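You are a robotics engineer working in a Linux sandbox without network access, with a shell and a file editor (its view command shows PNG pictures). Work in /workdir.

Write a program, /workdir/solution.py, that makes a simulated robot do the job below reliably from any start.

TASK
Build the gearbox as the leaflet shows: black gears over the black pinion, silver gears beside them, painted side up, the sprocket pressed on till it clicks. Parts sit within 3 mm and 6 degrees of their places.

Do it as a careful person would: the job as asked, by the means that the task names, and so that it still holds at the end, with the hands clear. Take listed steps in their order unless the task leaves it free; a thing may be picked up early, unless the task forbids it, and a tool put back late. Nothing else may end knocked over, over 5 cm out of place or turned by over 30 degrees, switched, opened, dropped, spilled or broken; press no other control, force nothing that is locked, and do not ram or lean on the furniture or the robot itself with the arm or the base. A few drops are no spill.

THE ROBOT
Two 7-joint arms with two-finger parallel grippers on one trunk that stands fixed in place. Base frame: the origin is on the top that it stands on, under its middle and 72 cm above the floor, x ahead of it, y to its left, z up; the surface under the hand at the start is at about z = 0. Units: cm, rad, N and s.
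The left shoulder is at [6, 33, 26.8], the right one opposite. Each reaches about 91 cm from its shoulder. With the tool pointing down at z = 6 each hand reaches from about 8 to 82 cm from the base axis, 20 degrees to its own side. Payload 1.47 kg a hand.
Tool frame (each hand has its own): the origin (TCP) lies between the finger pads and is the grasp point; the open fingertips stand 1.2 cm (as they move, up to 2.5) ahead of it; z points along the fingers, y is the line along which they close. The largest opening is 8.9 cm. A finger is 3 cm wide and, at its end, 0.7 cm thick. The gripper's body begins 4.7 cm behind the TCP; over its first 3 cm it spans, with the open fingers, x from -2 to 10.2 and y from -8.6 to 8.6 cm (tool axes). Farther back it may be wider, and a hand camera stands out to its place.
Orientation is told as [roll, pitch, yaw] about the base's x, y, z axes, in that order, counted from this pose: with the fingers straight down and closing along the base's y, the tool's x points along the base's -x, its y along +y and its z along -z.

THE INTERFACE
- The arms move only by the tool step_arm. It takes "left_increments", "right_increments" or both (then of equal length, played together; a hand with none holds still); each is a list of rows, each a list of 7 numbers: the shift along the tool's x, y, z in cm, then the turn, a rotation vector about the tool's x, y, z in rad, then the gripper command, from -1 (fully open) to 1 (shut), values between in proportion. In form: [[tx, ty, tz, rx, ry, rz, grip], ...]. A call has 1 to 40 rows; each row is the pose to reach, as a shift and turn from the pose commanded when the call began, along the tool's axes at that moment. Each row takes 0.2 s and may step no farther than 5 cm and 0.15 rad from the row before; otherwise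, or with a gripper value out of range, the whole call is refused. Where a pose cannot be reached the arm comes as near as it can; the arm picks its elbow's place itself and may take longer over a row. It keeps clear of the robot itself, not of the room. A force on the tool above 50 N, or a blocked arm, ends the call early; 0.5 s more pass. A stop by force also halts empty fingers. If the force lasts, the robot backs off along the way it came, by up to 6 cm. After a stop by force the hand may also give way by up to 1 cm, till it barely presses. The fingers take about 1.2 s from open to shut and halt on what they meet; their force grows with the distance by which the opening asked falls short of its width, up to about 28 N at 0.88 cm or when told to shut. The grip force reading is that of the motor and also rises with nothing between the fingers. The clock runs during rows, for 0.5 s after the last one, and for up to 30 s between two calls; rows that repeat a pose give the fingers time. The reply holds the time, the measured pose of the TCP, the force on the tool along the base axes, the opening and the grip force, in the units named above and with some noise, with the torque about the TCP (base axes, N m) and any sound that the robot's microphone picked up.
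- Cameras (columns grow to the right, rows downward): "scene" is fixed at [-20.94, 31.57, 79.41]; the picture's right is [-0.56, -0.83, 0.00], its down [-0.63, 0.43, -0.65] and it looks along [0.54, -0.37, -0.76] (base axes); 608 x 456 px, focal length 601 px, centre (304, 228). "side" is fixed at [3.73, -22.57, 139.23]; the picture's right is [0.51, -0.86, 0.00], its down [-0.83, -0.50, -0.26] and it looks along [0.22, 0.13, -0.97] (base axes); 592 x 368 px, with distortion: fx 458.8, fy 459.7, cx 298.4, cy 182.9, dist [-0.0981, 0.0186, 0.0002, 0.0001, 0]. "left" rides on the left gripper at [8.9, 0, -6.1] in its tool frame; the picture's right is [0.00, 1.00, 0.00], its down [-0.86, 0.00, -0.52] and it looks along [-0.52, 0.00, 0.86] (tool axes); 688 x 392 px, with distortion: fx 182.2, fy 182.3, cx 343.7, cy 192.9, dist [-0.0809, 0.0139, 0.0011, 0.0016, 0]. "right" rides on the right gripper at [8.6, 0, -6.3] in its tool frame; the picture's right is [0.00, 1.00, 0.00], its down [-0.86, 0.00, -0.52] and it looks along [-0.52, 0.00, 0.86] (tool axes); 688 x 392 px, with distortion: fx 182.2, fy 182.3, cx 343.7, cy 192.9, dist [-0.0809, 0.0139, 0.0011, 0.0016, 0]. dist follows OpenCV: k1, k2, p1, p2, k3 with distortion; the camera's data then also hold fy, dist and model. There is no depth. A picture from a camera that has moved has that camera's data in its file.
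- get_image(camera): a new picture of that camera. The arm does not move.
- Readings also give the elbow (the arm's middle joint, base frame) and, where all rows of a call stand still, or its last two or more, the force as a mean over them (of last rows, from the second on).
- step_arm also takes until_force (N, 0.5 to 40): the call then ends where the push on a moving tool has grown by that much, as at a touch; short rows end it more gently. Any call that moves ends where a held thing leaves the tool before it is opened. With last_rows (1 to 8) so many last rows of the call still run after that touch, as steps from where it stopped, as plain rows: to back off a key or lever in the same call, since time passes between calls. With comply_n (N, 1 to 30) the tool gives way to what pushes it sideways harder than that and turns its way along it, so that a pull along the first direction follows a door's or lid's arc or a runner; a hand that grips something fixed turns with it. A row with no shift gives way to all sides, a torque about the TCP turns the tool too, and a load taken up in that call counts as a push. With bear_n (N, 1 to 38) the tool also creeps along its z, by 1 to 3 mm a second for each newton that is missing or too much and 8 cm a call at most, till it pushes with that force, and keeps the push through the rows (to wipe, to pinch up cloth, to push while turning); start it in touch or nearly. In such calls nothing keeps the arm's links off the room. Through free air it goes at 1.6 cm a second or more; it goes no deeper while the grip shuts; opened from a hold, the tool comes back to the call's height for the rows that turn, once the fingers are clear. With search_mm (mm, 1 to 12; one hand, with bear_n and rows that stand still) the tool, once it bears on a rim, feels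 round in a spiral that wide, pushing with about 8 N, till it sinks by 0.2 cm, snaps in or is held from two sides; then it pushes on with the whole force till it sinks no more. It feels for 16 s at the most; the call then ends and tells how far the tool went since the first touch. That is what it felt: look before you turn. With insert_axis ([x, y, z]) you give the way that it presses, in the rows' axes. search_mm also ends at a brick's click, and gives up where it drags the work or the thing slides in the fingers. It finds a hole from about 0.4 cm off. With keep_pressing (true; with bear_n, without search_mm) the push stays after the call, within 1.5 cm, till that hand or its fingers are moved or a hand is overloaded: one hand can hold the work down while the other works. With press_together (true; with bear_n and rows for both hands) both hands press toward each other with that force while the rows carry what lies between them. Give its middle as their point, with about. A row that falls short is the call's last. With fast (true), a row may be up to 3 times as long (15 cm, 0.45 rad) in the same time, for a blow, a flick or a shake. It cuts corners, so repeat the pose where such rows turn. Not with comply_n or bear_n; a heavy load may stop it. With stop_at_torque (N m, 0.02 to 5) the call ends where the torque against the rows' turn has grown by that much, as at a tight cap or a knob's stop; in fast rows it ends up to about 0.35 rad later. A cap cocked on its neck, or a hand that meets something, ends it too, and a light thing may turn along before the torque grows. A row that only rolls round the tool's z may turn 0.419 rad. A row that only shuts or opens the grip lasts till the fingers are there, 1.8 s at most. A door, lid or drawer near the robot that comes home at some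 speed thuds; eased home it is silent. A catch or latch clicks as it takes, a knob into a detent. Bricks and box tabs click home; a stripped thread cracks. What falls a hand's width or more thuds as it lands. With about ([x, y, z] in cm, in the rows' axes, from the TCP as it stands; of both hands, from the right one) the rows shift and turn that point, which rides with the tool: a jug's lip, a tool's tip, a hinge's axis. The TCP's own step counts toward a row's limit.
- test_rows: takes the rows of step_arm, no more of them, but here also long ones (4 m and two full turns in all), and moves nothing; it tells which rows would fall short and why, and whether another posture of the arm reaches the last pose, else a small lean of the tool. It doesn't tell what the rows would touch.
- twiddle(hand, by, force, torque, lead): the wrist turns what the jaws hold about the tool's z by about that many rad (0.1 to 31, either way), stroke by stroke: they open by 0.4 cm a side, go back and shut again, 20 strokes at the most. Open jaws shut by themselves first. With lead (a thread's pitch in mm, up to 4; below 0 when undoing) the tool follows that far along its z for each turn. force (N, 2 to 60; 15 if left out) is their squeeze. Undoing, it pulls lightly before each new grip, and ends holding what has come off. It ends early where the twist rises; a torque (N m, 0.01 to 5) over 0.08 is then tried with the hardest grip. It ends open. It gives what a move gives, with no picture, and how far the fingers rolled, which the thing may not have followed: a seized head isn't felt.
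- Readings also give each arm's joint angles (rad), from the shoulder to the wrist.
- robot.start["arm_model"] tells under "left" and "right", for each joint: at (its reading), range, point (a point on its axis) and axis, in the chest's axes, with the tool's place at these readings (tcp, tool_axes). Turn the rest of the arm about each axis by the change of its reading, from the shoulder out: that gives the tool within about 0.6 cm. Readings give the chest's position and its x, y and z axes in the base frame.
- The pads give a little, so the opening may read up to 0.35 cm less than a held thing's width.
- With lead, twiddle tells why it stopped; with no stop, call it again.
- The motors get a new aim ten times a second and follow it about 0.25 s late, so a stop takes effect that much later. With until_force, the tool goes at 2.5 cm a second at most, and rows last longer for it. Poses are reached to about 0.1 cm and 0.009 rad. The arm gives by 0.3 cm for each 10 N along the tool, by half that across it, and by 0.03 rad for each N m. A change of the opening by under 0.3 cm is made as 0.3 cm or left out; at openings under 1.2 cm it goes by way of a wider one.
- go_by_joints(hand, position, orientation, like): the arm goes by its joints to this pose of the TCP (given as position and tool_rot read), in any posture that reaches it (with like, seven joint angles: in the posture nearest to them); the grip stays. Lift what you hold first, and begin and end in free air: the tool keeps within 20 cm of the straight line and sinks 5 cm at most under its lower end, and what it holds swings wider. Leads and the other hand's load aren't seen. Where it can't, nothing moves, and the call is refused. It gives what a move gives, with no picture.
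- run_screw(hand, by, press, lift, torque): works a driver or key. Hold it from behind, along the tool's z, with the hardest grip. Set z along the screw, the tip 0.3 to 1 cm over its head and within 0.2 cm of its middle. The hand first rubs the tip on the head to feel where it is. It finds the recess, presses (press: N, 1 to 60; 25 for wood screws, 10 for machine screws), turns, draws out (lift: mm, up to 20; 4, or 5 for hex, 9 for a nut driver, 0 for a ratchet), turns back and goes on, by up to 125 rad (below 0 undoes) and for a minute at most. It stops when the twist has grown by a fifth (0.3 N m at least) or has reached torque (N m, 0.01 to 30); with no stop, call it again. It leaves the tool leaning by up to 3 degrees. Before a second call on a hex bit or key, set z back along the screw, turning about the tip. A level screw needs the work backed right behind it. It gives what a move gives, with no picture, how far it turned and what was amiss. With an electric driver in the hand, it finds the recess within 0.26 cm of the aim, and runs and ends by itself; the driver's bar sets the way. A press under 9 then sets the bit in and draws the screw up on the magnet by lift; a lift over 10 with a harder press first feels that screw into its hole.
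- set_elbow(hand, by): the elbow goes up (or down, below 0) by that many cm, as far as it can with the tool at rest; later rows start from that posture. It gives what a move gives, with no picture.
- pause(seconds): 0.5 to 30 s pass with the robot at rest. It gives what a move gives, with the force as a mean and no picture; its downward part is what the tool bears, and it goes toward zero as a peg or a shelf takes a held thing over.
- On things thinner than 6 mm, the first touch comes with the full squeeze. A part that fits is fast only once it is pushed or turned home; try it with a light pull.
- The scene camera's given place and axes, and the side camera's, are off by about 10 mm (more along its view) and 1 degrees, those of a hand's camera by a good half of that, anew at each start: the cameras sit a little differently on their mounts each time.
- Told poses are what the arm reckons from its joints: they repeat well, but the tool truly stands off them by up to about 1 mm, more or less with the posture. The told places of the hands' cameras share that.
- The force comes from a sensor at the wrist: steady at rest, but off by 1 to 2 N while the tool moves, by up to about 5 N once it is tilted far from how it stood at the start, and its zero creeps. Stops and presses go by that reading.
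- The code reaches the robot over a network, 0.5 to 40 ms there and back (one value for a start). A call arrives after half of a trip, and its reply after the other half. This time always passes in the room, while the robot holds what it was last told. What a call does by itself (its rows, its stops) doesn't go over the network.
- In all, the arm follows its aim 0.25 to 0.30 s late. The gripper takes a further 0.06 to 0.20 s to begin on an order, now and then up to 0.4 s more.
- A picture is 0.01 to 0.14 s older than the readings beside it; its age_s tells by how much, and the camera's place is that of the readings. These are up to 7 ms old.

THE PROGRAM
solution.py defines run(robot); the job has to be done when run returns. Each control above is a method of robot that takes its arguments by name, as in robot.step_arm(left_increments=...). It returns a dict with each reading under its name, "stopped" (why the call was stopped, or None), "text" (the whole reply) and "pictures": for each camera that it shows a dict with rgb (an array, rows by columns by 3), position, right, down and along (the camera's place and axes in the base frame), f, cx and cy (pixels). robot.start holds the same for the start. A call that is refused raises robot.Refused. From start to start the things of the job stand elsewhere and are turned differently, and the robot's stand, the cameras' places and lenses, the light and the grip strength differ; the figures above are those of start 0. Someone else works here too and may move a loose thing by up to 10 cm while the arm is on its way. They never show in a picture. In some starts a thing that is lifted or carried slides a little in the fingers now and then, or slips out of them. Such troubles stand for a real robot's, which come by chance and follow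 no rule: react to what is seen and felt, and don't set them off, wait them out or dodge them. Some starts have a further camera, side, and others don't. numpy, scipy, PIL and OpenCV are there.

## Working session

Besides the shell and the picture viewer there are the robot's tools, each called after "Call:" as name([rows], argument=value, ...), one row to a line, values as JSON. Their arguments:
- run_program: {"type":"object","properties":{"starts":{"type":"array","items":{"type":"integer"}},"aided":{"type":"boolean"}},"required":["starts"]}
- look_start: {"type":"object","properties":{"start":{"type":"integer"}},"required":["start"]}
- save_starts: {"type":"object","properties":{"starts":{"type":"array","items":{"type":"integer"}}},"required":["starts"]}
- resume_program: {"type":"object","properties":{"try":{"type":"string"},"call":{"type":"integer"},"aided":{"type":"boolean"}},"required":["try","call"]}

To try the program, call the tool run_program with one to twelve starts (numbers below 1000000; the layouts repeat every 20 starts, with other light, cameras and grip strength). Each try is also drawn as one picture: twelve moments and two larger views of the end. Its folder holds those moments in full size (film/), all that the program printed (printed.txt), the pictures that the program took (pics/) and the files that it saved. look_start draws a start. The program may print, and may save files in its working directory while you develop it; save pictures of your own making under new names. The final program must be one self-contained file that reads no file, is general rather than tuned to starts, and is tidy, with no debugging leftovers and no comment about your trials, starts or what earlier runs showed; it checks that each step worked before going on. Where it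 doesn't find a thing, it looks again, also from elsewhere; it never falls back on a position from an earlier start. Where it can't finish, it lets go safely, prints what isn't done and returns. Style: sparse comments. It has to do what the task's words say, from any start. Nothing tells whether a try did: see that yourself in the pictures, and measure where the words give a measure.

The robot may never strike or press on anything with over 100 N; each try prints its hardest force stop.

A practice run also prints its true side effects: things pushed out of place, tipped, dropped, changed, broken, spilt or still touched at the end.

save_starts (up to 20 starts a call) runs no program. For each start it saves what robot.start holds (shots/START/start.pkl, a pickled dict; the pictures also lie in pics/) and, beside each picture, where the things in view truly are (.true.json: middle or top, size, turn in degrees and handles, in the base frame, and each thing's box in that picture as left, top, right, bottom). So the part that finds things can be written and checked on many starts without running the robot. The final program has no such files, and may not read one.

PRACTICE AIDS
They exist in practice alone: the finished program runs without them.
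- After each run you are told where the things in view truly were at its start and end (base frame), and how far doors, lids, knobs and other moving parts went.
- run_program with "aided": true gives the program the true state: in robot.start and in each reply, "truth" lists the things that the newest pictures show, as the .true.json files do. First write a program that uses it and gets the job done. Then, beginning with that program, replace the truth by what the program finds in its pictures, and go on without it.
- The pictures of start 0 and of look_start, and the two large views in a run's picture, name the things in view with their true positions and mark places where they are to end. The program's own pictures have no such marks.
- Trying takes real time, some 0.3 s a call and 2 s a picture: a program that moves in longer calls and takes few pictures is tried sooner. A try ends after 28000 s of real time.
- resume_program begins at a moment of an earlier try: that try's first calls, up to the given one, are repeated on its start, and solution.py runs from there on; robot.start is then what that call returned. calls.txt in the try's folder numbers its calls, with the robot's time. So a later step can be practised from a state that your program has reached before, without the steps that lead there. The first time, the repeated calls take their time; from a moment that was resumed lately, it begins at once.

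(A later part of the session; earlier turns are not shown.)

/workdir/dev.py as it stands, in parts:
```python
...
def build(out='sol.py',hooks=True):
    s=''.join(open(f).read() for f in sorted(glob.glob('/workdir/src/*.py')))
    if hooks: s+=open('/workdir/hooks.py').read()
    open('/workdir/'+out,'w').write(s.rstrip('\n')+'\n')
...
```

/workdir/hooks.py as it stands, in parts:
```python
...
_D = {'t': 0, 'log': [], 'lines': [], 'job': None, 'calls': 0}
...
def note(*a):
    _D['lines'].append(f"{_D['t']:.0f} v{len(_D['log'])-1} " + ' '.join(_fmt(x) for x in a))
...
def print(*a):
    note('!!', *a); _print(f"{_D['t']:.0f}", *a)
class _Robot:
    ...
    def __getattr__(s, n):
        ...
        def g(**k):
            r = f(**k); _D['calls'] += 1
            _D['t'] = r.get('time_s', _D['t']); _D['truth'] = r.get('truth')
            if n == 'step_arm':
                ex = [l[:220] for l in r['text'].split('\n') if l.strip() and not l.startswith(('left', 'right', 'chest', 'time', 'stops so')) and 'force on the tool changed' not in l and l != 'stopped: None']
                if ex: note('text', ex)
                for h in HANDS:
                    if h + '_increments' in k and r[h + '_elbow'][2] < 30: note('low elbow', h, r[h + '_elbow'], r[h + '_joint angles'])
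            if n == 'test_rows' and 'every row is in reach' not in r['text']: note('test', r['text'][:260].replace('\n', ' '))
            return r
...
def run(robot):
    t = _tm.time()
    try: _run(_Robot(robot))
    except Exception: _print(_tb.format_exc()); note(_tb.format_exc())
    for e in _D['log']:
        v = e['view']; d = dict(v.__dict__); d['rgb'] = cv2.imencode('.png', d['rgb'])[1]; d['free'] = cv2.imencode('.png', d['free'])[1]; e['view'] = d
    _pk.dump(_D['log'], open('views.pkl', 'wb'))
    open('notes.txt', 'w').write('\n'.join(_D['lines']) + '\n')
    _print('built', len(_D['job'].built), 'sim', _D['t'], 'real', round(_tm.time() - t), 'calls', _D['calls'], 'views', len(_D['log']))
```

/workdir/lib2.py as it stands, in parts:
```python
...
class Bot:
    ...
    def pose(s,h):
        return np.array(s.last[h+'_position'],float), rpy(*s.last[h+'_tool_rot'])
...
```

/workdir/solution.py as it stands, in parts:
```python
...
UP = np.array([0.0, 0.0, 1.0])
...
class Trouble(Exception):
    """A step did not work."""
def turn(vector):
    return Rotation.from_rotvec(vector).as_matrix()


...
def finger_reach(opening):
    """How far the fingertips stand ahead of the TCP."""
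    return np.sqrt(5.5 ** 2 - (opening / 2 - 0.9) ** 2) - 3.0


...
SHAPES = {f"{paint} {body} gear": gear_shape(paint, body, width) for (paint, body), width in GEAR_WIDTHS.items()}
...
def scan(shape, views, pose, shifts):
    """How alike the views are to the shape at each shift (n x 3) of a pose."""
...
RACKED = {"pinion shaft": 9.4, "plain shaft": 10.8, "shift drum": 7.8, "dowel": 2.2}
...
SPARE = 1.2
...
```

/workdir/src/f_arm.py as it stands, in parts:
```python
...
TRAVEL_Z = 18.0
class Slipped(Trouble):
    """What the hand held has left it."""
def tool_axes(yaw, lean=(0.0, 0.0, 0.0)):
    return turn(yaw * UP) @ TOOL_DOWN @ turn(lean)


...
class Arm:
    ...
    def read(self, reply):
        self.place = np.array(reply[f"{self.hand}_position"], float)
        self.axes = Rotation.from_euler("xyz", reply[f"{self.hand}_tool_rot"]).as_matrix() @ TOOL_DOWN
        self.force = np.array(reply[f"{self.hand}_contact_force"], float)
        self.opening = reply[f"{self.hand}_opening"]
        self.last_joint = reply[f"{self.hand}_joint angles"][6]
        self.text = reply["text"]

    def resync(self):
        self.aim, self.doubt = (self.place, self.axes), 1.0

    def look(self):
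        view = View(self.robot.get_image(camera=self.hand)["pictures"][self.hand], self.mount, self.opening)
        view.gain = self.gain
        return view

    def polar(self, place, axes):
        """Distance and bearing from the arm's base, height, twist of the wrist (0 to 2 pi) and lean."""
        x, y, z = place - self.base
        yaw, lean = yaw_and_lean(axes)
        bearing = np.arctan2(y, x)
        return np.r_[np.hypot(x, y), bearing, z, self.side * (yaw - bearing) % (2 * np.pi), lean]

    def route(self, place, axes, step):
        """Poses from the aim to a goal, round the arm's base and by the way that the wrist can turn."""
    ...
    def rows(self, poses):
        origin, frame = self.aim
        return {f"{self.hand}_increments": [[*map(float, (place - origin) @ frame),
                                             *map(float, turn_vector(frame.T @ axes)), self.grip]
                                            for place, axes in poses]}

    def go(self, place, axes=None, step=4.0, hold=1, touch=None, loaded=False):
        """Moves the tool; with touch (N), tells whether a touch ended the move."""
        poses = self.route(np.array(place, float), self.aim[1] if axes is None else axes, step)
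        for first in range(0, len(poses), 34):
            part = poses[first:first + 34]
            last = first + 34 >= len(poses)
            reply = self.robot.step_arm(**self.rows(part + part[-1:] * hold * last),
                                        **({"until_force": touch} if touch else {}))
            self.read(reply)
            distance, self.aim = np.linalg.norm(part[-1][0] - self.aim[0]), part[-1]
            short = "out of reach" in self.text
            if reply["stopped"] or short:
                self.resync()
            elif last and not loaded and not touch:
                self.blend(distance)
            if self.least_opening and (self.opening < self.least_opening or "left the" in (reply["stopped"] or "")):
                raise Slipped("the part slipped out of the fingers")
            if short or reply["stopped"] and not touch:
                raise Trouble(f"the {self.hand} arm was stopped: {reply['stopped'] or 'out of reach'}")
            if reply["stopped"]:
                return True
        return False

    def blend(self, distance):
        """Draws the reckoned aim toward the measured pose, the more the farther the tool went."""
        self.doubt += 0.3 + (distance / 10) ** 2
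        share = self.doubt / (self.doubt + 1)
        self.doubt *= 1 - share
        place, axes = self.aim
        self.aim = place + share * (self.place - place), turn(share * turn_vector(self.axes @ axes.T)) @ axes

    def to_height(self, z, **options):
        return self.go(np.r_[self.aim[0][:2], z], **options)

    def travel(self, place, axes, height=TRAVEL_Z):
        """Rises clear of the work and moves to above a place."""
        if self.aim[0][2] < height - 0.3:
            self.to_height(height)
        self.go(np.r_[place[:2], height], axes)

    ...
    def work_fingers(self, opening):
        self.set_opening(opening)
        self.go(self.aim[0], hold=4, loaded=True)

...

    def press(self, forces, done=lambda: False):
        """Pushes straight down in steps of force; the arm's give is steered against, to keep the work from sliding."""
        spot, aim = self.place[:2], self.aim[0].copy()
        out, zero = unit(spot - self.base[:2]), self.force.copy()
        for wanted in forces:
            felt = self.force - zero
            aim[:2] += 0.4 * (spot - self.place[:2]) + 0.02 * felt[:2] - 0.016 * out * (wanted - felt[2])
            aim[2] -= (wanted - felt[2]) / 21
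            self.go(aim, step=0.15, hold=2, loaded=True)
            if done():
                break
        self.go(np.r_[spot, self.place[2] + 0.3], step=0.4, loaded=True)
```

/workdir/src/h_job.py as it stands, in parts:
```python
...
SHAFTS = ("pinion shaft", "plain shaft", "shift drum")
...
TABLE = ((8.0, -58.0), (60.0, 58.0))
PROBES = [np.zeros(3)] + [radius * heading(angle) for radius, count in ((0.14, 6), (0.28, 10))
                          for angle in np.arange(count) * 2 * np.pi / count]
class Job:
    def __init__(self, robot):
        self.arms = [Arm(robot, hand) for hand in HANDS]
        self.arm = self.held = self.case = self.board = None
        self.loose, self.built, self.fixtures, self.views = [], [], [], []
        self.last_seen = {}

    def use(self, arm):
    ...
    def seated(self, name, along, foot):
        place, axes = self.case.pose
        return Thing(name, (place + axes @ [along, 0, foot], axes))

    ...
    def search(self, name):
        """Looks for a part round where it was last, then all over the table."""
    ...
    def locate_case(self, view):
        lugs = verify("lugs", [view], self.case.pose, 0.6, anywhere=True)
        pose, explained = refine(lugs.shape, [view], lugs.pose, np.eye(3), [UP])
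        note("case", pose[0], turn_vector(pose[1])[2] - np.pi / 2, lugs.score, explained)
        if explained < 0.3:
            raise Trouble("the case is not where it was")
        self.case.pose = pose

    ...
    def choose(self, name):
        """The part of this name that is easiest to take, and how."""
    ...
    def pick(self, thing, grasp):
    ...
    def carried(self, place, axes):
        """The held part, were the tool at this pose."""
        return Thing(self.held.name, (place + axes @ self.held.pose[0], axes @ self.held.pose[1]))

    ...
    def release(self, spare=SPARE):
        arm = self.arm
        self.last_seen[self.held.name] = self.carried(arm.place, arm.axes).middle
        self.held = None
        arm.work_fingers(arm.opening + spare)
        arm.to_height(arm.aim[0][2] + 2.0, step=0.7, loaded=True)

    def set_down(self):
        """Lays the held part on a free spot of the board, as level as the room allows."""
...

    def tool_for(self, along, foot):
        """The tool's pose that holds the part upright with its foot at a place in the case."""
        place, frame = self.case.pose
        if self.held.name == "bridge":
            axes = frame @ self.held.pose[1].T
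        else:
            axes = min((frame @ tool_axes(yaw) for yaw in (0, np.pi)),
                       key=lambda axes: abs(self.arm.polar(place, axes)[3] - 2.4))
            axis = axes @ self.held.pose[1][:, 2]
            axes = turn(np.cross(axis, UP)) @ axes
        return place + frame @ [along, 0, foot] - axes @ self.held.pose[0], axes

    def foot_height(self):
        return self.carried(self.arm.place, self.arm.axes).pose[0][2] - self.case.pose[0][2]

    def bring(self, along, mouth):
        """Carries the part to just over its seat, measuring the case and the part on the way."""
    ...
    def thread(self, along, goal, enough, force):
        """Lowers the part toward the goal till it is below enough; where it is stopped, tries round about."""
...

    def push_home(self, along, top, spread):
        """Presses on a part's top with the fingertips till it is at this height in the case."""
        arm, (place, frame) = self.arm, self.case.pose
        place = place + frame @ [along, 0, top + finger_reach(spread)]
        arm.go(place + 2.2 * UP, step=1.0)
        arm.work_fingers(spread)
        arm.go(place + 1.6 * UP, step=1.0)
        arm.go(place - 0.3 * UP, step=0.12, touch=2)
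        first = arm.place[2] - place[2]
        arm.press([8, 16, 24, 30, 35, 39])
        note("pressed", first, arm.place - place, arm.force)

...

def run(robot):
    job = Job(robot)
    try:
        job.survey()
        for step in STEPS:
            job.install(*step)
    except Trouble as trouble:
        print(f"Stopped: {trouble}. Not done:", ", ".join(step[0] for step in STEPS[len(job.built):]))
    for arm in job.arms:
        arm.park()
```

```bash
cd /workdir && python3 - <<'EOF'
s=open('src/f_arm.py').read()
a=s.index('    def go(self, place');b=s.index('    def blend(')
s=s[:a]+'''    def go(self, place, axes=None, step=4.0, hold=1, touch=None, loaded=False):
        """Moves the tool; with touch (N), tells whether a touch ended the move."""
        place, axes = np.array(place, float), self.aim[1] if axes is None else axes
        poses = self.route(place, axes, step)
        while poses:
            part, poses = poses[:34], poses[34:]
            reply = self.robot.step_arm(**self.rows(part + part[-1:] * (0 if poses else hold)),
                                        **({"until_force": touch} if touch else {}))
            self.read(reply)
            distance, self.aim = np.linalg.norm(part[-1][0] - self.aim[0]), part[-1]
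            stopped, short = reply["stopped"] or "", "out of reach" in self.text
            if stopped or short:
                self.resync()
            elif not (poses or loaded or touch):
                self.blend(distance)
            if self.least_opening and (self.opening < self.least_opening or "left the tool" in stopped):
                self.least_opening = None
                raise Slipped("it slipped out of the fingers")
            if "left the tool" in stopped:
                poses = self.route(place, axes, step)
            elif short or stopped and not touch:
                raise Trouble(f"the {self.hand} arm was stopped: {stopped or 'out of reach'}")
            elif stopped:
                return True
        return False

'''+s[b:]
s=s.replace('''    def press(self, forces, done=lambda: False):
        """Pushes straight down in steps of force; the arm's give is steered against, to keep the work from sliding."""''','''    def press(self, forces, done=lambda: False):
        """Pushes straight down in steps of force, steering against the arm's give so that the work does not slide.

        Returns the height that the tool got down to.
        """''')
s=s.replace('''        self.go(np.r_[spot, self.place[2] + 0.3], step=0.4, loaded=True)''','''        depth = self.place[2]
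        self.go(np.r_[spot, depth], step=0.4, loaded=True)
        return depth''')
open('src/f_arm.py','w').write(s)

s=open('src/h_job.py').read()
a=s.index('    def push_home(');b=s.index('def run(robot)')
s=s[:a]+'''    def insert(self, name, along, home):
        """Puts the held part into its seat, as far as it goes while held."""
        arm, shaft_top = self.arm, 10.4 if along else 11.8
        self.bring(along, 2.7 if name in SHAFTS else 9.4 if name == "dowel" else 11.8 if name == "bridge" else shaft_top)
        if name in SHAFTS:
            self.thread(along, home - 0.3, home + 0.3, 7)
        elif name == "dowel":
            self.thread(along, 8.8, 9.35, 2)
            note("dowel held", arm.press([4, 7, 8]) - arm.place[2], self.foot_height())
        elif name == "bearing":
            self.thread(along, home + 0.1, 10.3 if along else 10.8, 4)
        elif name == "sprocket":
            self.thread(along, home, 11.2, 3)
            arm.press(PRESS, self.hear_click)
            note("sprocket", self.foot_height(), self.clicked)
        else:
            palm_clear = 12.3 - 4.7 - self.held.pose[0][2]
            goal = max(home - 0.2, palm_clear)
            self.thread(along, goal, max(goal, home) + 0.3, 7)
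        self.release()

    def hear_click(self):
        self.clicked |= any(line.startswith("heard") and ("snap" in line or "click" in line)
                            for line in self.arm.text.splitlines())
        return self.clicked

    def push_home(self, name, along, home, forces):
        """Presses on a part's top with the fingertips; returns how far it still stands above its place."""
        arm, spread = self.arm, 0.0 if name == "dowel" else 1.7 if name in ("spacer", "sprocket") else 2.0
        top = self.seated(name, along, home).pose[0] + (SHAPES[name].height + finger_reach(spread)) * UP
        axes = self.working_axes()
        if np.linalg.norm(arm.aim[0][:2] - top[:2]) > 2:
            arm.travel(top, axes)
        arm.go(np.r_[top[:2], max(arm.aim[0][2], top[2] + 2.2)], axes, step=1.0)
        arm.work_fingers(spread)
        if not arm.go(top - 0.35 * UP, step=0.15, touch=2):
            raise Trouble("the fingertips do not feel it in its seat")
        first = arm.place[2] - top[2]
        rise = arm.press(forces, lambda: name == "sprocket" and self.hear_click()) - top[2]
        note("pressed", first, rise, arm.place - top)
        arm.to_height(top[2] + 2.5, step=1.0, loaded=True)
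        return rise

    def inspect(self, name, along, home):
        """Looks at a seat from the side; returns how far the part stands above its place, or None if it is missing."""
        arm, aside = self.arm, self.case.pose[1][:, 1] * np.sign(self.case.pose[1][0, 1])
        arm.travel(self.seated(name, along, home).pose[0] + 6 * aside, self.working_axes(), TRAVEL_Z + 1)
        view = arm.look()
        self.locate_case(view)
        thing = self.seated(name, along, home)
        rises = np.arange(-0.3, 1.0 if name in RACKED else 12.0 - home, 0.05)
        scores = scan(thing.shape, [view], thing.pose, rises[:, None] * UP)
        note("inspect", name, rises[scores.argmax()], scores.max())
        return rises[scores.argmax()] if scores.max() > (0.16 if name in SHAFTS else 0.28) else None

    def finish(self, name, along, home):
        """Presses a part home where it needs that, and makes sure that it is there."""
        if name == "dowel":
            if all(self.push_home(name, along, home, PRESS) > 0.15 for _ in range(2)):
                raise Trouble("it does not go home")
            return
        if name == "bearing" or name == "sprocket" and not self.clicked:
            self.push_home(name, along, home, PRESS)
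        for _ in range(3):
            rise = self.inspect(name, along, home)
            if rise is None:
                raise Trouble("it is not seen in its seat")
            if rise < 0.25 or name in SHAFTS:
                return
            self.push_home(name, along, home, PRESS if name in ("bearing", "sprocket") else [5, 10, 15])
        raise Trouble("it does not go home")

    def let_go(self):
        """Ends a failed attempt with an empty hand, clear of the work."""
        arm = self.arm
        if self.held and not arm.least_opening:
            self.last_seen[self.held.name], self.held = self.carried(arm.place, arm.axes).middle, None
        if self.held:
            self.set_down()
        elif arm.grip > 0.99 and arm.opening > 0.3:
            arm.work_fingers(arm.opening + SPARE)
        if arm.aim[0][2] < TRAVEL_Z:
            arm.to_height(TRAVEL_Z, step=2.0)

    def lost_at_seat(self, name, along, home):
        """Whether the part left the hand right over its seat."""
        seat = self.seated(name, along, home).pose[0]
        return name in self.last_seen and np.linalg.norm((self.last_seen[name] - seat)[:2]) < 1.0

    def install(self, name, along, home):
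        self.last_seen.pop(name, None)
        for self.setbacks in range(8):
            try:
                if not self.lost_at_seat(name, along, home) or self.inspect(name, along, home) is None:
                    self.fetch(name)
                    self.insert(name, along, home)
                self.finish(name, along, home)
                self.built.append((name, along, home))
                return
            except Trouble as trouble:
                print(f"{name}: {trouble}")
                self.let_go()
        raise Trouble(f"the {name} could not be fitted")

    def fetch(self, name):
        """Takes a part squarely, after laying it down anew where it cannot be taken so."""
        for _ in range(4):
            if not any(thing.name == name for thing in self.loose):
                self.search(name)
            thing, grasp = self.choose(name)
            self.pick(thing, grasp)
            if grasp.square:
                return
            self.set_down()
        raise Trouble("it does not come to lie level")


'''+s[b:]
s=s.replace('''        self.last_seen = {}
''','''        self.last_seen, self.clicked, self.setbacks = {}, False, 0
''')
s=s.replace('''PROBES = [''','''PRESS = [8, 16, 24, 30, 35, 39, 41]
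PROBES = [''')
a=s.index('    def tool_for(');b=s.index('    def foot_height')
s=s[:a]+'''    def working_axes(self):
        """The tool's axes over the case: fingers down, closing across the row of shafts."""
        place, frame = self.case.pose
        return min((frame @ tool_axes(yaw) for yaw in (0, np.pi)),
                   key=lambda axes: abs(self.arm.polar(place, axes)[3] - 2.4))

    def tool_for(self, along, foot):
        """The tool's pose that holds the part upright with its foot at a place in the case."""
        place, frame = self.case.pose
        if self.held.name == "bridge":
            axes = frame @ self.held.pose[1].T
        else:
            axes = self.working_axes()
            axes = turn(np.cross(axes @ self.held.pose[1][:, 2], UP)) @ axes
        return place + frame @ [along, 0, foot] - axes @ self.held.pose[0], axes

'''+s[b:]
open('src/h_job.py','w').write(s)

s=open('hooks.py').read()
s=s.replace("r = f(**k); _D['calls'] += 1","t0 = _tm.time(); s0 = _D['t']; r = f(**k); _D['calls'] += 1\n            key = n + ('_touch' if 'until_force' in k else ''); a = _D.setdefault('time', {}).setdefault(key, [0, 0, 0]); a[0] += 1; a[1] += _tm.time() - t0; a[2] += r.get('time_s', s0) - s0")
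s=s.replace("    open('notes.txt', 'w')","    note({k: [round(x) for x in v] for k, v in _D['time'].items()})\n    open('notes.txt', 'w')")
s=s.replace("if ex: note('text', ex)","if ex: note('text', ex, 'opening', r['left_opening'], r['right_opening'])")
open('hooks.py','w').write(s)
EOF
python3 -c "
from dev import *
build('solution.py')"
```

```text
(no output)
```

Call:
run_program(starts=[21,22,24,33], aided=true)

```text
start 21: the program ran to its end; ended at 907 s after 519 calls; force stops 0; side effects: none; picture: runs/023_start21/film.png
truly, at the start (base frame, cm): pinion shaft middle [44.0, 5.0, 6.6], turned -90.0 degrees; plain shaft middle [44.0, -1.0, 7.3], turned -90.0 degrees; red ringed silver gear middle [22.7, 21.0, 2.2], turned 2.0 degrees; yellow ringed silver gear middle [33.5, 15.5, 2.2], turned -90.0 degrees; yellow ringed black gear middle [24.7, 15.0, 2.2], turned -90.0 degrees; blue ringed silver gear middle [37.0, 28.1, 2.2], turned -25.0 degrees; blue ringed black gear middle [32.5, -25.6, 2.2], turned -90.0 degrees; green ringed silver gear middle [41.0, -12.6, 2.2], turned -101.0 degrees; green ringed black gear middle [48.5, 17.5, 2.2], turned 21.0 degrees; bronze spacer middle [16.8, 21.4, 0.4], turned -28.0 degrees; dowel pin middle [24.0, -17.8, 3.0], turned -90.0 degrees; ball bearing middle [23.2, -37.3, 2.0], turned 118.0 degrees; bronze spacer middle [47.9, 11.2, 1.9], turned -90.0 degrees; dowel pin middle [24.0, -22.0, 3.0], turned -90.0 degrees; ball bearing middle [50.7, -21.6, 2.0], turned -10.0 degrees; shift drum middle [44.0, -7.5, 6.8], turned -90.0 degrees
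truly, at the end (base frame, cm): pinion shaft middle [28.5, 2.2, 7.2], turned -91.0 degrees; plain shaft middle [28.5, -2.1, 7.9], turned -89.0 degrees; red ringed silver gear middle [28.5, -2.1, 5.2], turned -31.0 degrees; yellow ringed silver gear middle [28.5, -2.1, 6.6], turned -106.0 degrees; yellow ringed black gear middle [28.5, 2.2, 6.6], turned -103.0 degrees; blue ringed silver gear middle [28.5, -2.1, 8.0], turned 173.0 degrees; blue ringed black gear middle [28.5, 2.1, 8.0], turned -60.0 degrees; green ringed silver gear middle [28.5, -2.1, 9.4], turned -85.0 degrees; green ringed black gear middle [28.6, 2.2, 9.4], turned 81.0 degrees; bronze spacer middle [28.5, -2.0, 10.5], turned 78.0 degrees; dowel pin middle [28.5, 6.2, 11.0], turned -74.0 degrees; ball bearing middle [28.5, -2.1, 11.7], turned 133.0 degrees; bronze spacer middle [28.5, 2.2, 10.5], turned -89.0 degrees; dowel pin middle [28.5, -10.2, 11.0], turned -60.0 degrees; ball bearing middle [28.5, 2.1, 11.7], turned -82.0 degrees; shift drum middle [28.5, -7.0, 7.4], turned -89.0 degrees
310 blue silver gear: it is no longer where it was 0.01
built 18 sim 906.8 real 2031 calls 519 views 85

start 22: the program ran to its end; ended at 1114 s after 682 calls; force stops 0; side effects: none; picture: runs/023_start22/film.png
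truly, at the start (base frame, cm): pinion shaft middle [44.0, 5.0, 6.6], turned -90.0 degrees; plain shaft middle [44.0, -1.0, 7.3], turned -90.0 degrees; red ringed silver gear middle [25.5, 24.2, 2.2], turned -65.0 degrees; yellow ringed silver gear middle [36.1, 17.2, 2.2], turned -67.0 degrees; yellow ringed black gear middle [21.3, 17.2, 2.2], turned 113.0 degrees; blue ringed silver gear middle [33.5, 27.1, 2.2], turned 31.0 degrees; blue ringed black gear middle [32.5, -25.6, 2.2], turned -90.0 degrees; green ringed silver gear middle [29.4, -17.6, 2.2], turned -45.0 degrees; green ringed black gear middle [51.9, 21.7, 2.2], turned -116.0 degrees; bronze spacer middle [43.1, 23.5, 1.9], turned -13.0 degrees; dowel pin middle [24.0, -17.8, 3.0], turned -90.0 degrees; ball bearing middle [23.5, -37.3, 2.0], turned 97.0 degrees; bronze spacer middle [51.6, 10.9, 1.9], turned 165.0 degrees; dowel pin middle [24.0, -22.0, 3.0], turned -90.0 degrees; ball bearing middle [19.9, -31.3, 1.2], turned -81.0 degrees; shift drum middle [44.0, -7.5, 6.8], turned -90.0 degrees
truly, at the end (base frame, cm): pinion shaft middle [28.5, 2.2, 7.2], turned -90.0 degrees; plain shaft middle [28.5, -2.0, 7.9], turned -91.0 degrees; red ringed silver gear middle [28.5, -2.0, 5.2], turned -20.0 degrees; yellow ringed silver gear middle [28.5, -2.0, 6.6], turned -82.0 degrees; yellow ringed black gear middle [28.5, 2.2, 6.6], turned 79.0 degrees; blue ringed silver gear middle [28.5, -2.0, 8.0], turned -47.0 degrees; blue ringed black gear middle [28.5, 2.2, 8.0], turned -59.0 degrees; green ringed silver gear middle [28.5, -2.0, 9.4], turned -1.0 degrees; green ringed black gear middle [28.5, 2.3, 9.4], turned -41.0 degrees; ball bearing middle [28.5, 2.2, 11.7], turned -172.0 degrees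; bronze spacer middle [28.4, -2.0, 10.5], turned 76.0 degrees; ball bearing middle [28.5, -2.0, 11.7], turned -171.0 degrees; shift drum middle [28.5, -7.0, 7.4], turned -90.0 degrees; bearing plate middle [28.5, -1.9, 11.4], turned -90.0 degrees; drive sprocket middle [28.5, -2.0, 12.7], turned -101.0 degrees; 12 mm tee wrench middle [52.7, 48.2, 6.2], turned -92.0 degrees
315 blue silver gear: it slipped out of the fingers
346 blue silver gear: it slipped out of the fingers
786 bearing: the fingers did not close on it as they should
799 bearing: the right arm was stopped: stopped in row 8 (right hand): the arm was blocked (arm near the robot's body); the commanded pose is now the measured one
1045 sprocket: it is no longer where it was 0.36
built 18 sim 1114.0 real 2389 calls 682 views 118

start 24: the program ran to its end; ended at 858 s after 547 calls; force stops 0; side effects: none; picture: runs/023_start24/film.png
truly, at the start (base frame, cm): pinion shaft middle [44.0, 10.0, 6.6], turned -90.0 degrees; plain shaft middle [44.0, 4.0, 7.3], turned -90.0 degrees; red ringed silver gear middle [17.9, 29.4, 0.7], turned 29.0 degrees; yellow ringed silver gear middle [29.5, 20.8, 2.2], turned -100.0 degrees; yellow ringed black gear middle [20.2, 21.2, 1.6], turned -83.0 degrees; blue ringed silver gear middle [33.6, 28.2, 2.2], turned -139.0 degrees; blue ringed black gear middle [32.5, -20.6, 2.2], turned -90.0 degrees; green ringed silver gear middle [34.1, -12.7, 2.2], turned 154.0 degrees; green ringed black gear middle [42.7, 22.6, 2.2], turned -11.0 degrees; bronze spacer middle [53.7, 29.2, 0.4], turned -147.0 degrees; dowel pin middle [24.0, -12.8, 3.0], turned -90.0 degrees; ball bearing middle [27.7, -26.7, 2.0], turned 65.0 degrees; bronze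 spacer middle [27.3, 30.6, 1.9], turned 41.0 degrees; dowel pin middle [24.0, -17.0, 3.0], turned -90.0 degrees; ball bearing middle [20.2, -30.7, 1.3], turned -64.0 degrees; shift drum middle [44.0, -2.5, 6.8], turned -90.0 degrees
truly, at the end (base frame, cm): pinion shaft middle [28.5, 7.2, 7.2], turned -91.0 degrees; plain shaft middle [28.5, 3.0, 7.9], turned -90.0 degrees; red ringed silver gear middle [28.5, 3.0, 5.2], turned -103.0 degrees; yellow ringed silver gear middle [28.5, 3.0, 6.6], turned -130.0 degrees; yellow ringed black gear middle [28.5, 7.2, 6.6], turned 146.0 degrees; blue ringed silver gear middle [28.5, 3.0, 8.0], turned 175.0 degrees; blue ringed black gear middle [28.5, 7.2, 8.0], turned -76.0 degrees; green ringed silver gear middle [28.6, 3.0, 9.4], turned 124.0 degrees; green ringed black gear middle [28.5, 7.2, 9.4], turned -41.0 degrees; bronze spacer middle [28.5, 3.0, 10.5], turned 123.0 degrees; ball bearing middle [28.5, 7.2, 11.7], turned 95.0 degrees; bronze spacer middle [28.5, 7.2, 10.5], turned 10.0 degrees; dowel pin middle [28.5, -5.2, 11.0], turned -58.0 degrees; ball bearing middle [20.1, -30.7, 1.3], turned -64.0 degrees; shift drum middle [28.5, -2.0, 7.4], turned -90.0 degrees; bearing plate middle [28.5, 3.0, 11.4], turned -90.0 degrees
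833 bearing: it is no longer where it was 0.19
845 bearing: the right arm was stopped: stopped in row 8 (right hand): the arm was blocked (arm near the robot's body); the commanded pose is now the measured one
847 bearing: no way to take it is found
849 bearing: no way to take it is found
850 bearing: no way to take it is found
852 bearing: no way to take it is found
853 bearing: no way to take it is found
854 bearing: no way to take it is found
854 Stopped: the bearing could not be fitted. Not done: bearing, sprocket
built 16 sim 858.2 real 1699 calls 547 views 86

start 33: the program ran to its end; ended at 264 s after 156 calls; force stops 0; side effects: none; picture: runs/023_start33/film.png
truly, at the start (base frame, cm): pinion shaft middle [44.0, 5.0, 6.6], turned -90.0 degrees; plain shaft middle [44.0, -1.0, 7.3], turned -90.0 degrees; red ringed silver gear middle [18.7, 28.8, 1.5], turned 79.0 degrees; yellow ringed silver gear middle [28.4, 16.7, 2.2], turned -149.0 degrees; yellow ringed black gear middle [16.4, 13.9, 0.7], turned 16.0 degrees; blue ringed silver gear middle [31.6, 27.8, 2.2], turned 17.0 degrees; blue ringed black gear middle [32.5, -25.6, 2.2], turned -90.0 degrees; green ringed silver gear middle [33.4, -17.6, 2.2], turned -146.0 degrees; green ringed black gear middle [40.5, 21.9, 2.2], turned -93.0 degrees; bronze spacer middle [44.7, 15.4, 1.9], turned 123.0 degrees; dowel pin middle [24.0, -17.8, 3.0], turned -90.0 degrees; ball bearing middle [20.5, -28.3, 1.6], turned -23.0 degrees; bronze spacer middle [47.8, 27.1, 1.9], turned -100.0 degrees; dowel pin middle [24.0, -22.0, 3.0], turned -90.0 degrees; ball bearing middle [22.3, -35.3, 2.0], turned -36.0 degrees; shift drum middle [44.0, -7.5, 6.8], turned -90.0 degrees
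truly, at the end (base frame, cm): pinion shaft middle [28.5, 2.2, 7.2], turned -90.0 degrees; plain shaft middle [44.0, -1.0, 7.3], turned -90.0 degrees; red ringed silver gear middle [18.7, 28.8, 1.5], turned 79.0 degrees; yellow ringed silver gear middle [28.4, 16.7, 2.2], turned -149.0 degrees; yellow ringed black gear middle [16.4, 13.9, 0.7], turned 16.0 degrees; blue ringed silver gear middle [31.6, 27.8, 2.2], turned 17.0 degrees; blue ringed black gear middle [32.5, -25.6, 2.2], turned -90.0 degrees; green ringed silver gear middle [33.4, -17.6, 2.2], turned -146.0 degrees; green ringed black gear middle [40.5, 21.9, 2.2], turned -93.0 degrees; bronze spacer middle [44.7, 15.4, 1.9], turned 123.0 degrees; dowel pin middle [24.0, -17.8, 3.0], turned -90.0 degrees; ball bearing middle [20.5, -28.3, 1.6], turned -23.0 degrees; bronze spacer middle [47.8, 27.1, 1.9], turned -100.0 degrees; dowel pin middle [24.0, -22.0, 3.0], turned -90.0 degrees; ball bearing middle [22.3, -35.3, 2.0], turned -36.0 degrees; shift drum middle [44.0, -7.5, 6.8], turned -90.0 degrees
143 plain shaft: the fingers met something beside it
156 plain shaft: no way to take it is found
169 plain shaft: no way to take it is found
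181 plain shaft: no way to take it is found
207 plain shaft: it is no longer where it was 0.28
219 plain shaft: no way to take it is found
231 plain shaft: no way to take it is found
257 plain shaft: it is no longer where it was 0.29
259 Stopped: the plain shaft could not be fitted. Not done: plain shaft, red silver gear, yellow black gear, yellow silver gear, blue black gear, blue silver gear, green black gear, green silver gear, spacer, spacer, dowel, dowel, shift drum, bridge, bearing, bearing, sprocket
built 1 sim 263.6 real 399 calls 156 views 50
```

```bash
cd /workdir; for n in 21 22 24 33; do head -1 runs/023_start$n/notes.txt | cut -c1-250; tail -1 runs/023_start$n/notes.txt; done; echo; sed -n '9,22p' runs/023_start33/notes.txt | cut -c1-330; echo; grep -n -B6 -A8 '!! bearing' runs/023_start24/notes.txt | cut -c1-330 | head -30
```

```text
64 v21 survey 127 18 []
907 v84 {'step_arm': [337, 1331, 648], 'get_image': [85, 76, 0], 'test_rows': [27, 29, 0], 'step_arm_touch': [70, 512, 259]}
64 v21 survey 141 18 [('bearing', [19.9, -31.2, 1.2], 37, 0.86)]
1114 v117 {'step_arm': [415, 1552, 811], 'get_image': [118, 100, 0], 'test_rows': [61, 60, 0], 'step_arm_touch': [88, 575, 303]}
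67 v21 survey 151 18 [('yellow black gear', [20.2, 21.2, 1.6], 50, 0.86), ('bearing', [20.1, -30.7, 1.3], 43, 0.83)]
858 v85 {'step_arm': [305, 1035, 610], 'get_image': [86, 76, 0], 'test_rows': [91, 70, 0], 'step_arm_touch': [65, 412, 248]}
62 v21 survey 146 17 [('red silver gear', [18.7, 28.8, 1.5], 13, 0.86), ('plain shaft', [45.7, 34.7, 1.5], 90, 0.73)]
264 v49 {'step_arm': [73, 177, 233], 'get_image': [50, 36, 0], 'test_rows': [25, 40, 0], 'step_arm_touch': [8, 38, 31]}

126 v25 case [28.47 -2.19 1.44] 0.00 0.88 0.81
126 v25 inspect pinion shaft -0.00 0.79
132 v25 grasp plain shaft [45.68 34.74 1.48] 89.65 left 26.12 [45.38 34.73 4.10] [39.42 0.04 4.10 3.11 0.00 0.00 0.00] False
141 v26 last look [0.02 -0.09 0.00] 0.46 0.36
143 v26 !! plain shaft: the fingers met something beside it
156 v29 !! plain shaft: no way to take it is found
169 v32 !! plain shaft: no way to take it is found
181 v35 !! plain shaft: no way to take it is found
194 v38 grasp plain shaft [45.99 34.70 1.34] 93.32 left 31.00 [46.49 34.69 4.10] [40.53 0.04 4.10 3.09 0.00 0.00 0.00] False
207 v39 !! plain shaft: it is no longer where it was 0.28
219 v42 !! plain shaft: no way to take it is found
231 v45 !! plain shaft: no way to take it is found
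244 v48 grasp plain shaft [46.10 34.68 1.40] 89.66 left 28.35 [45.80 34.68 4.10] [39.84 0.04 4.10 3.10 0.00 0.00 0.00] False
257 v49 !! plain shaft: it is no longer where it was 0.29

147-795 v77 thread [0.00 0.00] [-0.03 0.02] [0.01 -0.05] 10.14 True [-0.30 0.00 0.60]
148-819 v77 text ['stopped in row 8 (left hand): the held thing left the tool; the commanded pose is now the measured one'] opening 2.05 3.40
149-820 v77 pressed 0.48 0.05 [0.07 0.04 0.09]
150-824 v78 case [28.47 2.98 1.46] -0.00 0.79 0.52
151-824 v78 inspect bearing -0.00 0.85
152-824 v78 grasp bearing [20.13 -30.69 1.30] 43.34 left 20.34 [20.13 -30.69 4.06] [65.24 -1.35 4.06 4.50 0.00 0.00 0.00] False
153:833 v79 !! bearing: it is no longer where it was 0.19
154-845 v79 text ["stopped in row 8 (right hand): the arm was blocked (arm near the robot's body); the commanded pose is now the measured one"] opening 4.40 8.85
155:845 v79 !! bearing: the right arm was stopped: stopped in row 8 (right hand): the arm was blocked (arm near the robot's body); the commanded pose is now the measured one
156-845 v79 test right hand would fall short: row 1, 2, 3, 4, 5, 6, 7 (row 1: the arm would meet the robot's body; short by 1.7 cm and 0.0 rad; no clear posture reaches the last pose from here; it does with the tool turned by [0.0, 0.262, 0.0] rad about the base axes)
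157-845 v79 test right hand would fall short: row 2, 3, 4, 5, 6, 7, 8 (row 2: the arm would meet the robot's body; short by 2.0 cm and 0.192 rad; no clear posture reaches the last pose from here; it does with the tool turned by [0.122, 0.227, 0.0] rad about the base axes)
158-847 v80 test right hand would fall short: row 4, 5, 6, 7, 8, 9, 10, 11, 12, 13, 14, 15, 16 (row 4: the arm would meet the robot's body; short by 0.3 cm and 0.14 rad; no clear posture reaches the last pose from here; it does with the tool turned by [-0.192, 0.192, 0.0] rad 
159-847 v80 test right hand would fall short: row 10 (row 10: the arm would meet the robot's body; short by 0.5 cm and 0.262 rad; another posture of the arm reaches the last pose)
160-847 v80 test right hand would fall short: row 4, 5, 6, 7, 8, 9, 10, 11, 12, 13, 14 (row 4: the arm would meet the robot's body; short by 0.4 cm and 0.14 rad; no clear posture reaches the last pose from here; it does with the tool turned by [-0.244, 0.07, 0.0] rad about the
161-847 v80 test right hand would fall short: row 12, 13, 14, 15, 16, 17, 18, 19, 20, 21 (row 12: the arm would meet the robot's body; short by 0.1 cm and 2.566 rad; another posture of the arm reaches the last pose)
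162-847 v80 test right hand would fall short: row 12, 13, 14, 15, 16, 17, 18, 19, 20, 21, 22, 23 (row 12: the arm would meet the robot's body; short by 0.1 cm and 2.531 rad; another posture of the arm reaches the last pose)
163-847 v80 test right hand would fall short: row 13, 14, 15, 16, 17, 18, 19, 20 (row 13: the arm would meet the robot's body; short by 0.3 cm and 3.91 rad; no clear posture reaches the last pose from here; it does with the tool turned by [0.07, 0.244, 0.0] rad about the base 
164:847 v80 !! bearing: no way to take it is found
165-847 v80 test right hand would fall short: row 3, 4, 5, 6, 7, 8, 9, 10 (row 3: the arm would meet the robot's body; short by 0.4 cm and 0.122 rad; no clear posture reaches the last pose from here; it does with the tool turned by [0.0, 0.262, 0.0] rad about the base axes)
166-847 v80 test right hand would fall short: row 3, 4, 5, 6, 7, 8, 9, 10, 11, 12 (row 3: the arm would meet the robot's body; short by 0.4 cm and 0.122 rad; no clear posture reaches the last pose from here; it does with the tool turned by [0.122, 0.227, 0.0] rad about the bas
167-849 v81 test right hand would fall short: row 4, 5, 6, 7, 8, 9, 10, 11, 12, 13, 14, 15, 16 (row 4: the arm would meet the robot's body; short by 0.5 cm and 0.209 rad; no clear posture reaches the last pose from here; it does with the tool turned by [-0.192, 0.192, 0.0] rad
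168-849 v81 test right hand would fall short: row 5, 11, 12 (row 5: the arm would meet the robot's body; short by 0.4 cm and 0.209 rad; no clear posture reaches the last pose from here; it does with the tool turned by [-0.227, 0.122, 0.0] rad about the base axes)
169-849 v81 test right hand would fall short: row 3, 4, 5, 6, 7, 8, 9, 10, 11, 12, 13, 14 (row 3: the arm would meet the robot's body; short by 0.2 cm and 0.07 rad; no clear posture reaches the last pose from here; it does with the tool turned by [-0.244, 0.07, 0.0] rad about 
170-849 v81 test right hand would fall short: row 12, 13, 14, 15, 16, 17, 18, 19, 20, 21 (row 12: the arm would meet the robot's body; short by 0.1 cm and 2.601 rad; another posture of the arm reaches the last pose)
171-849 v81 test right hand would fall short: row 12, 13, 14, 15, 16, 17, 18, 19, 20, 21, 22, 23 (row 12: the arm would meet the robot's body; short by 0.1 cm and 2.583 rad; another posture of the arm reaches the last pose)
172-849 v81 test right hand would fall short: row 13, 14, 15, 16, 17, 18, 19, 20 (row 13: the arm would meet the robot's body; short by 0.3 cm and 3.962 rad; no clear posture reaches the last pose from here; it does with the tool turned by [0.07, 0.244, 0.0] rad about the base
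173:849 v81 !! bearing: no way to take it is found
174-849 v81 test right hand would fall short: row 3, 4, 5, 6, 7, 8, 9, 10 (row 3: the arm would meet the robot's body; short by 0.3 cm and 0.122 rad; no clear posture reaches the last pose from here; it does with the tool turned by [0.0, 0.262, 0.0] rad about the base axes)
175-849 v81 test right hand would fall short: row 4, 5, 6, 7, 8, 9, 10, 11, 12 (row 4: the arm would meet the robot's body; short by 0.7 cm and 0.244 rad; no clear posture reaches the last pose from here; it does with the tool turned by [0.122, 0.227, 0.0] rad about the base a
176-850 v82 test right hand would fall short: row 4, 5, 6, 7, 8, 9, 10, 11, 12, 13, 14, 15, 16 (row 4: the arm would meet the robot's body; short by 0.3 cm and 0.122 rad; no clear posture reaches the last pose from here; it does with the tool turned by [-0.192, 0.192, 0.0] rad
```

```bash
cd /workdir && awk '$1>=295 && $1<=400' runs/023_start22/notes.txt | cut -c1-260; echo; awk '$1>=770 && $1<=880' runs/023_start22/notes.txt | cut -c1-260;  awk '$1>=1030' runs/023_start22/notes.txt | cut -c1-200
```

```text
295 v41 case [28.50 -1.92 1.52] -0.00 0.89 0.87
295 v41 inspect blue black gear -0.00 0.79
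300 v41 grasp blue silver gear [33.41 27.07 2.20] 0.00 left 0.44 [33.41 27.07 4.03] [28.04 -0.21 4.03 2.31 0.00 0.00 0.00] True
308 v42 last look [0.01 -0.04 0.00] 0.91 0.90
313 v42 grip 4.31 [-0.40 0.20 0.90] [0.04 -0.06 -0.03]
315 v42 text ['stopped in row 6 (left hand): the held thing left the tool; the commanded pose is now the measured one'] opening 2.64 4.88
315 v42 !! blue silver gear: it slipped out of the fingers
327 v45 grasp blue silver gear [33.37 27.06 2.20] 0.00 left 0.78 [33.37 27.06 4.03] [28.00 -0.21 4.03 3.09 0.00 0.00 0.00] True
336 v46 last look [0.01 -0.04 0.00] 0.89 0.89
342 v46 grip 4.31 [0.30 0.40 0.40] [0.03 -0.01 0.04]
346 v46 text ['heard: thud', 'stopped in row 4 (left hand): the held thing left the tool; the commanded pose is now the measured one'] opening 1.28 4.88
346 v46 !! blue silver gear: it slipped out of the fingers
358 v49 test left hand would fall short: row 13, 14, 15, 16, 17, 18, 19 (row 13: the arm would meet the robot's body; short by 0.1 cm and 0.925 rad; another posture of the arm reaches the last pose)
358 v49 grasp blue silver gear [34.52 22.61 2.20] 0.00 left 1.20 [34.52 22.61 4.03] [30.35 -0.35 4.03 3.23 0.00 0.00 0.00] True
368 v50 last look [0.01 -0.05 0.00] 0.89 0.89
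373 v50 grip 4.31 [0.20 0.20 0.20] [-0.01 0.03 -0.03]
379 v51 case [28.35 -2.03 1.51] -0.00 0.82 0.70
379 v51 held [0.02 -0.00 2.50] fit [0.10 0.01 0.00] 0.74 free [0.09 0.01 0.01] 0.18
388 v51 thread [0.00 0.00] [0.01 -0.02] [0.05 0.02] 5.80 False [0.20 0.70 2.30]
394 v52 case [28.34 -1.99 1.50] -0.00 0.87 0.80
394 v52 inspect blue silver gear -0.00 0.81
394 v52 grasp green black gear [51.81 21.61 2.20] 0.00 left 6.05 [51.81 21.61 4.00] [47.21 -0.24 4.00 0.51 0.00 0.00 0.00] True

770 v76 grasp bearing [19.93 -31.16 1.20] 36.77 left 21.40 [19.93 -31.16 4.06] [65.65 -1.36 4.06 4.50 0.00 0.00 0.00] False
780 v77 last look [-0.18 -0.15 0.00] 0.65 0.53
785 v77 text ['stopped in row 2 (left hand): the held thing left the tool; the commanded pose is now the measured one'] opening 0.00 5.57
786 v77 grip 0.00 [0.50 0.90 0.00] [0.04 0.01 -0.01]
786 v77 !! bearing: the fingers did not close on it as they should
799 v77 text ["stopped in row 8 (right hand): the arm was blocked (arm near the robot's body); the commanded pose is now the measured one"] opening 0.00 8.76
799 v77 !! bearing: the right arm was stopped: stopped in row 8 (right hand): the arm was blocked (arm near the robot's body); the commanded pose is now the measured one
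799 v77 test right hand would fall short: row 1, 2, 3, 4, 5, 6, 7 (row 1: the arm would meet the robot's body; short by 1.6 cm and 0.0 rad; no clear posture reaches the last pose from here; it does with the tool turned by [0.0, 0.262, 0.0] rad about the base a
799 v77 test right hand would fall short: row 2, 3, 4, 5, 6, 7, 8 (row 2: the arm would meet the robot's body; short by 3.1 cm and 0.244 rad; no clear posture reaches the last pose from here; it does with the tool turned by [0.122, 0.227, 0.0] rad about the ba
801 v78 test right hand would fall short: row 4, 5, 6, 7, 8, 9, 10, 11, 12, 13, 14, 15, 16 (row 4: the arm would meet the robot's body; short by 0.2 cm and 0.07 rad; no clear posture reaches the last pose from here; it does with the tool turned by [-0.192, 0.1
801 v78 test right hand would fall short: row 6, 12, 13, 14, 15, 16, 17, 18 (row 6: the arm would meet the robot's body; short by 0.5 cm and 0.262 rad; no clear posture reaches the last pose from here; it does with the tool turned by [-0.227, 0.14, 0.0] rad ab
801 v78 test right hand would fall short: row 3, 4, 5, 6, 7, 8, 9, 10, 11, 12, 13, 14 (row 3: the arm would meet the robot's body; short by 0.2 cm and 0.07 rad; no clear posture reaches the last pose from here; it does with the tool turned by [0.227, 0.122, 0.
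801 v78 test right hand would fall short: row 12, 13, 14, 15, 16, 17, 18, 19, 20, 21 (row 12: the arm would meet the robot's body; short by 0.2 cm and 2.81 rad; another posture of the arm reaches the last pose)
801 v78 test right hand would fall short: row 12, 13, 14, 15, 16, 17, 18, 19, 20, 21, 22, 23 (row 12: the arm would meet the robot's body; short by 0.1 cm and 2.601 rad; another posture of the arm reaches the last pose)
801 v78 test right hand would fall short: row 13, 14, 15, 16, 17, 18, 19, 20 (row 13: the arm would meet the robot's body; short by 0.3 cm and 3.997 rad; no clear posture reaches the last pose from here; it does with the tool turned by [0.07, 0.244, 0.0] rad a
801 v78 grasp bearing [33.14 -25.97 1.95] 0.00 right 0.71 [33.14 -25.97 4.31] [28.03 0.25 4.31 3.40 0.00 0.00 0.00] True
812 v79 last look [0.05 -0.04 0.00] 0.85 0.90
817 v79 grip 3.17 [0.30 0.00 -0.20] [-0.02 -0.01 -0.01]
823 v80 case [28.53 -1.92 1.55] -0.00 0.89 0.85
823 v80 held [0.03 0.00 2.80] fit [-0.03 0.12 -0.00] 0.61 free [0.04 0.12 -0.09] -0.51
828 v80 thread [0.00 0.00] [-0.02 -0.01] [0.08 0.04] 10.13 True [0.20 -0.80 -0.30]
852 v80 text ['stopped in row 8 (right hand): the held thing left the tool; the commanded pose is now the measured one'] opening 0.00 2.00
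853 v80 pressed 0.48 -0.03 [-0.01 0.08 0.03]
856 v81 case [28.50 -1.92 1.51] -0.00 0.87 0.76
856 v81 inspect bearing -0.00 0.81
1031 v109 text ['stopped in row 8 (right hand): the held thing left the tool; the commanded pose is now the measured one'] opening 4.36 1.91
1032 v109 pressed 0.82 0.05 [0.05 -0.06 0.07]
1036 v110 case [28.54 -1.89 1.50] -0.00 0.85 0.74
1036 v110 inspect bearing -0.00 0.72
1036 v110 grasp sprocket [31.51 -37.51 2.05] 0.00 right 2.79 [31.51 -37.51 4.75] [25.90 -0.18 4.75 1.40 0.00 0.00 0.00] True
1045 v111 !! sprocket: it is no longer where it was 0.36
1055 v114 test right hand would fall short: row 13, 14, 15, 16, 17, 18, 19, 20 (row 13: joint 2, 7 at its end (1 is at the shoulder); short by 0.1 cm and 0.506 rad; another posture of the arm reaches 
1055 v114 test right hand would fall short: row 13, 14, 15, 16, 17, 18, 19, 20 (row 13: joint 2, 7 at its end (1 is at the shoulder); short by 0.1 cm and 0.524 rad; another posture of the arm reaches 
1055 v114 test right hand would fall short: row 13, 14, 15, 16, 17, 18, 19, 20, 21 (row 13: joint 2, 7 at its end (1 is at the shoulder); short by 0.1 cm and 0.524 rad; another posture of the arm reac
1055 v114 test right hand would fall short: row 13, 14, 15, 16, 17, 18, 19 (row 13: joint 2, 7 at its end (1 is at the shoulder); short by 0.1 cm and 0.489 rad; another posture of the arm reaches the 
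1055 v114 test right hand would fall short: row 13, 14, 15, 16, 17, 18, 19, 20 (row 13: joint 2, 7 at its end (1 is at the shoulder); short by 0.1 cm and 0.541 rad; another posture of the arm reaches 
1055 v114 test right hand would fall short: row 13, 14, 15, 16, 17, 18, 19 (row 13: joint 2, 7 at its end (1 is at the shoulder); short by 0.1 cm and 0.506 rad; another posture of the arm reaches the 
1055 v114 test right hand would fall short: row 13, 14, 15, 16, 17, 18, 19, 20 (row 13: joint 2, 7 at its end (1 is at the shoulder); short by 0.2 cm and 0.489 rad; another posture of the arm reaches 
1055 v114 test right hand would fall short: row 13, 14, 15, 16, 17, 18, 19, 20, 21 (row 13: joint 2, 7 at its end (1 is at the shoulder); short by 0.2 cm and 0.541 rad; another posture of the arm reac
1055 v114 test right hand would fall short: row 13, 14, 15, 16, 17, 18, 19, 20, 21 (row 13: joint 2, 7 at its end (1 is at the shoulder); short by 0.1 cm and 0.541 rad; another posture of the arm reac
1055 v114 grasp sprocket [31.51 -37.53 2.05] 0.00 right 7.35 [31.51 -37.53 4.75] [25.91 -0.18 4.75 2.97 0.00 0.00 0.00] True
1065 v115 last look [0.01 0.00 0.00] 0.64 0.61
1070 v115 grip 2.55 [-0.10 -0.40 -0.70] [0.10 -0.03 -0.03]
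1076 v116 case [28.54 -1.90 1.49] -0.00 0.90 0.85
1076 v116 held [-0.12 -0.00 3.22] fit [0.02 0.11 -0.00] 0.29 free [0.27 0.11 -0.27] 1.40
1080 v116 thread [0.00 0.00] [0.06 -0.00] [0.02 0.01] 11.67 True [0.00 -0.60 -1.80]
1083 v116 thread [0.14 0.00] [0.21 -0.00] [0.13 0.01] 11.66 True [-0.60 -0.90 -1.00]
1086 v116 thread [0.07 0.12] [0.10 0.10] [0.08 0.10] 11.69 True [-0.60 -1.00 -1.00]
1090 v116 thread [-0.07 0.12] [-0.10 0.20] [-0.05 0.15] 11.69 True [0.00 -1.20 -1.10]
1093 v116 thread [-0.14 0.00] [-0.16 -0.03] [-0.14 -0.02] 11.66 True [0.90 -1.10 -1.00]
1097 v116 thread [-0.07 -0.12] [-0.06 -0.09] [-0.08 -0.09] 10.79 True [-0.20 -0.70 -1.10]
1102 v116 text ['heard: snap'] opening 4.36 2.55
1104 v116 sprocket 10.61 True
1109 v117 case [28.51 -1.90 1.50] -0.00 0.84 0.84
1109 v117 inspect sprocket -0.00 0.35
1114 v117 {'step_arm': [415, 1552, 811], 'get_image': [118, 100, 0], 'test_rows': [61, 60, 0], 'step_arm_touch': [88, 575, 303]}
```

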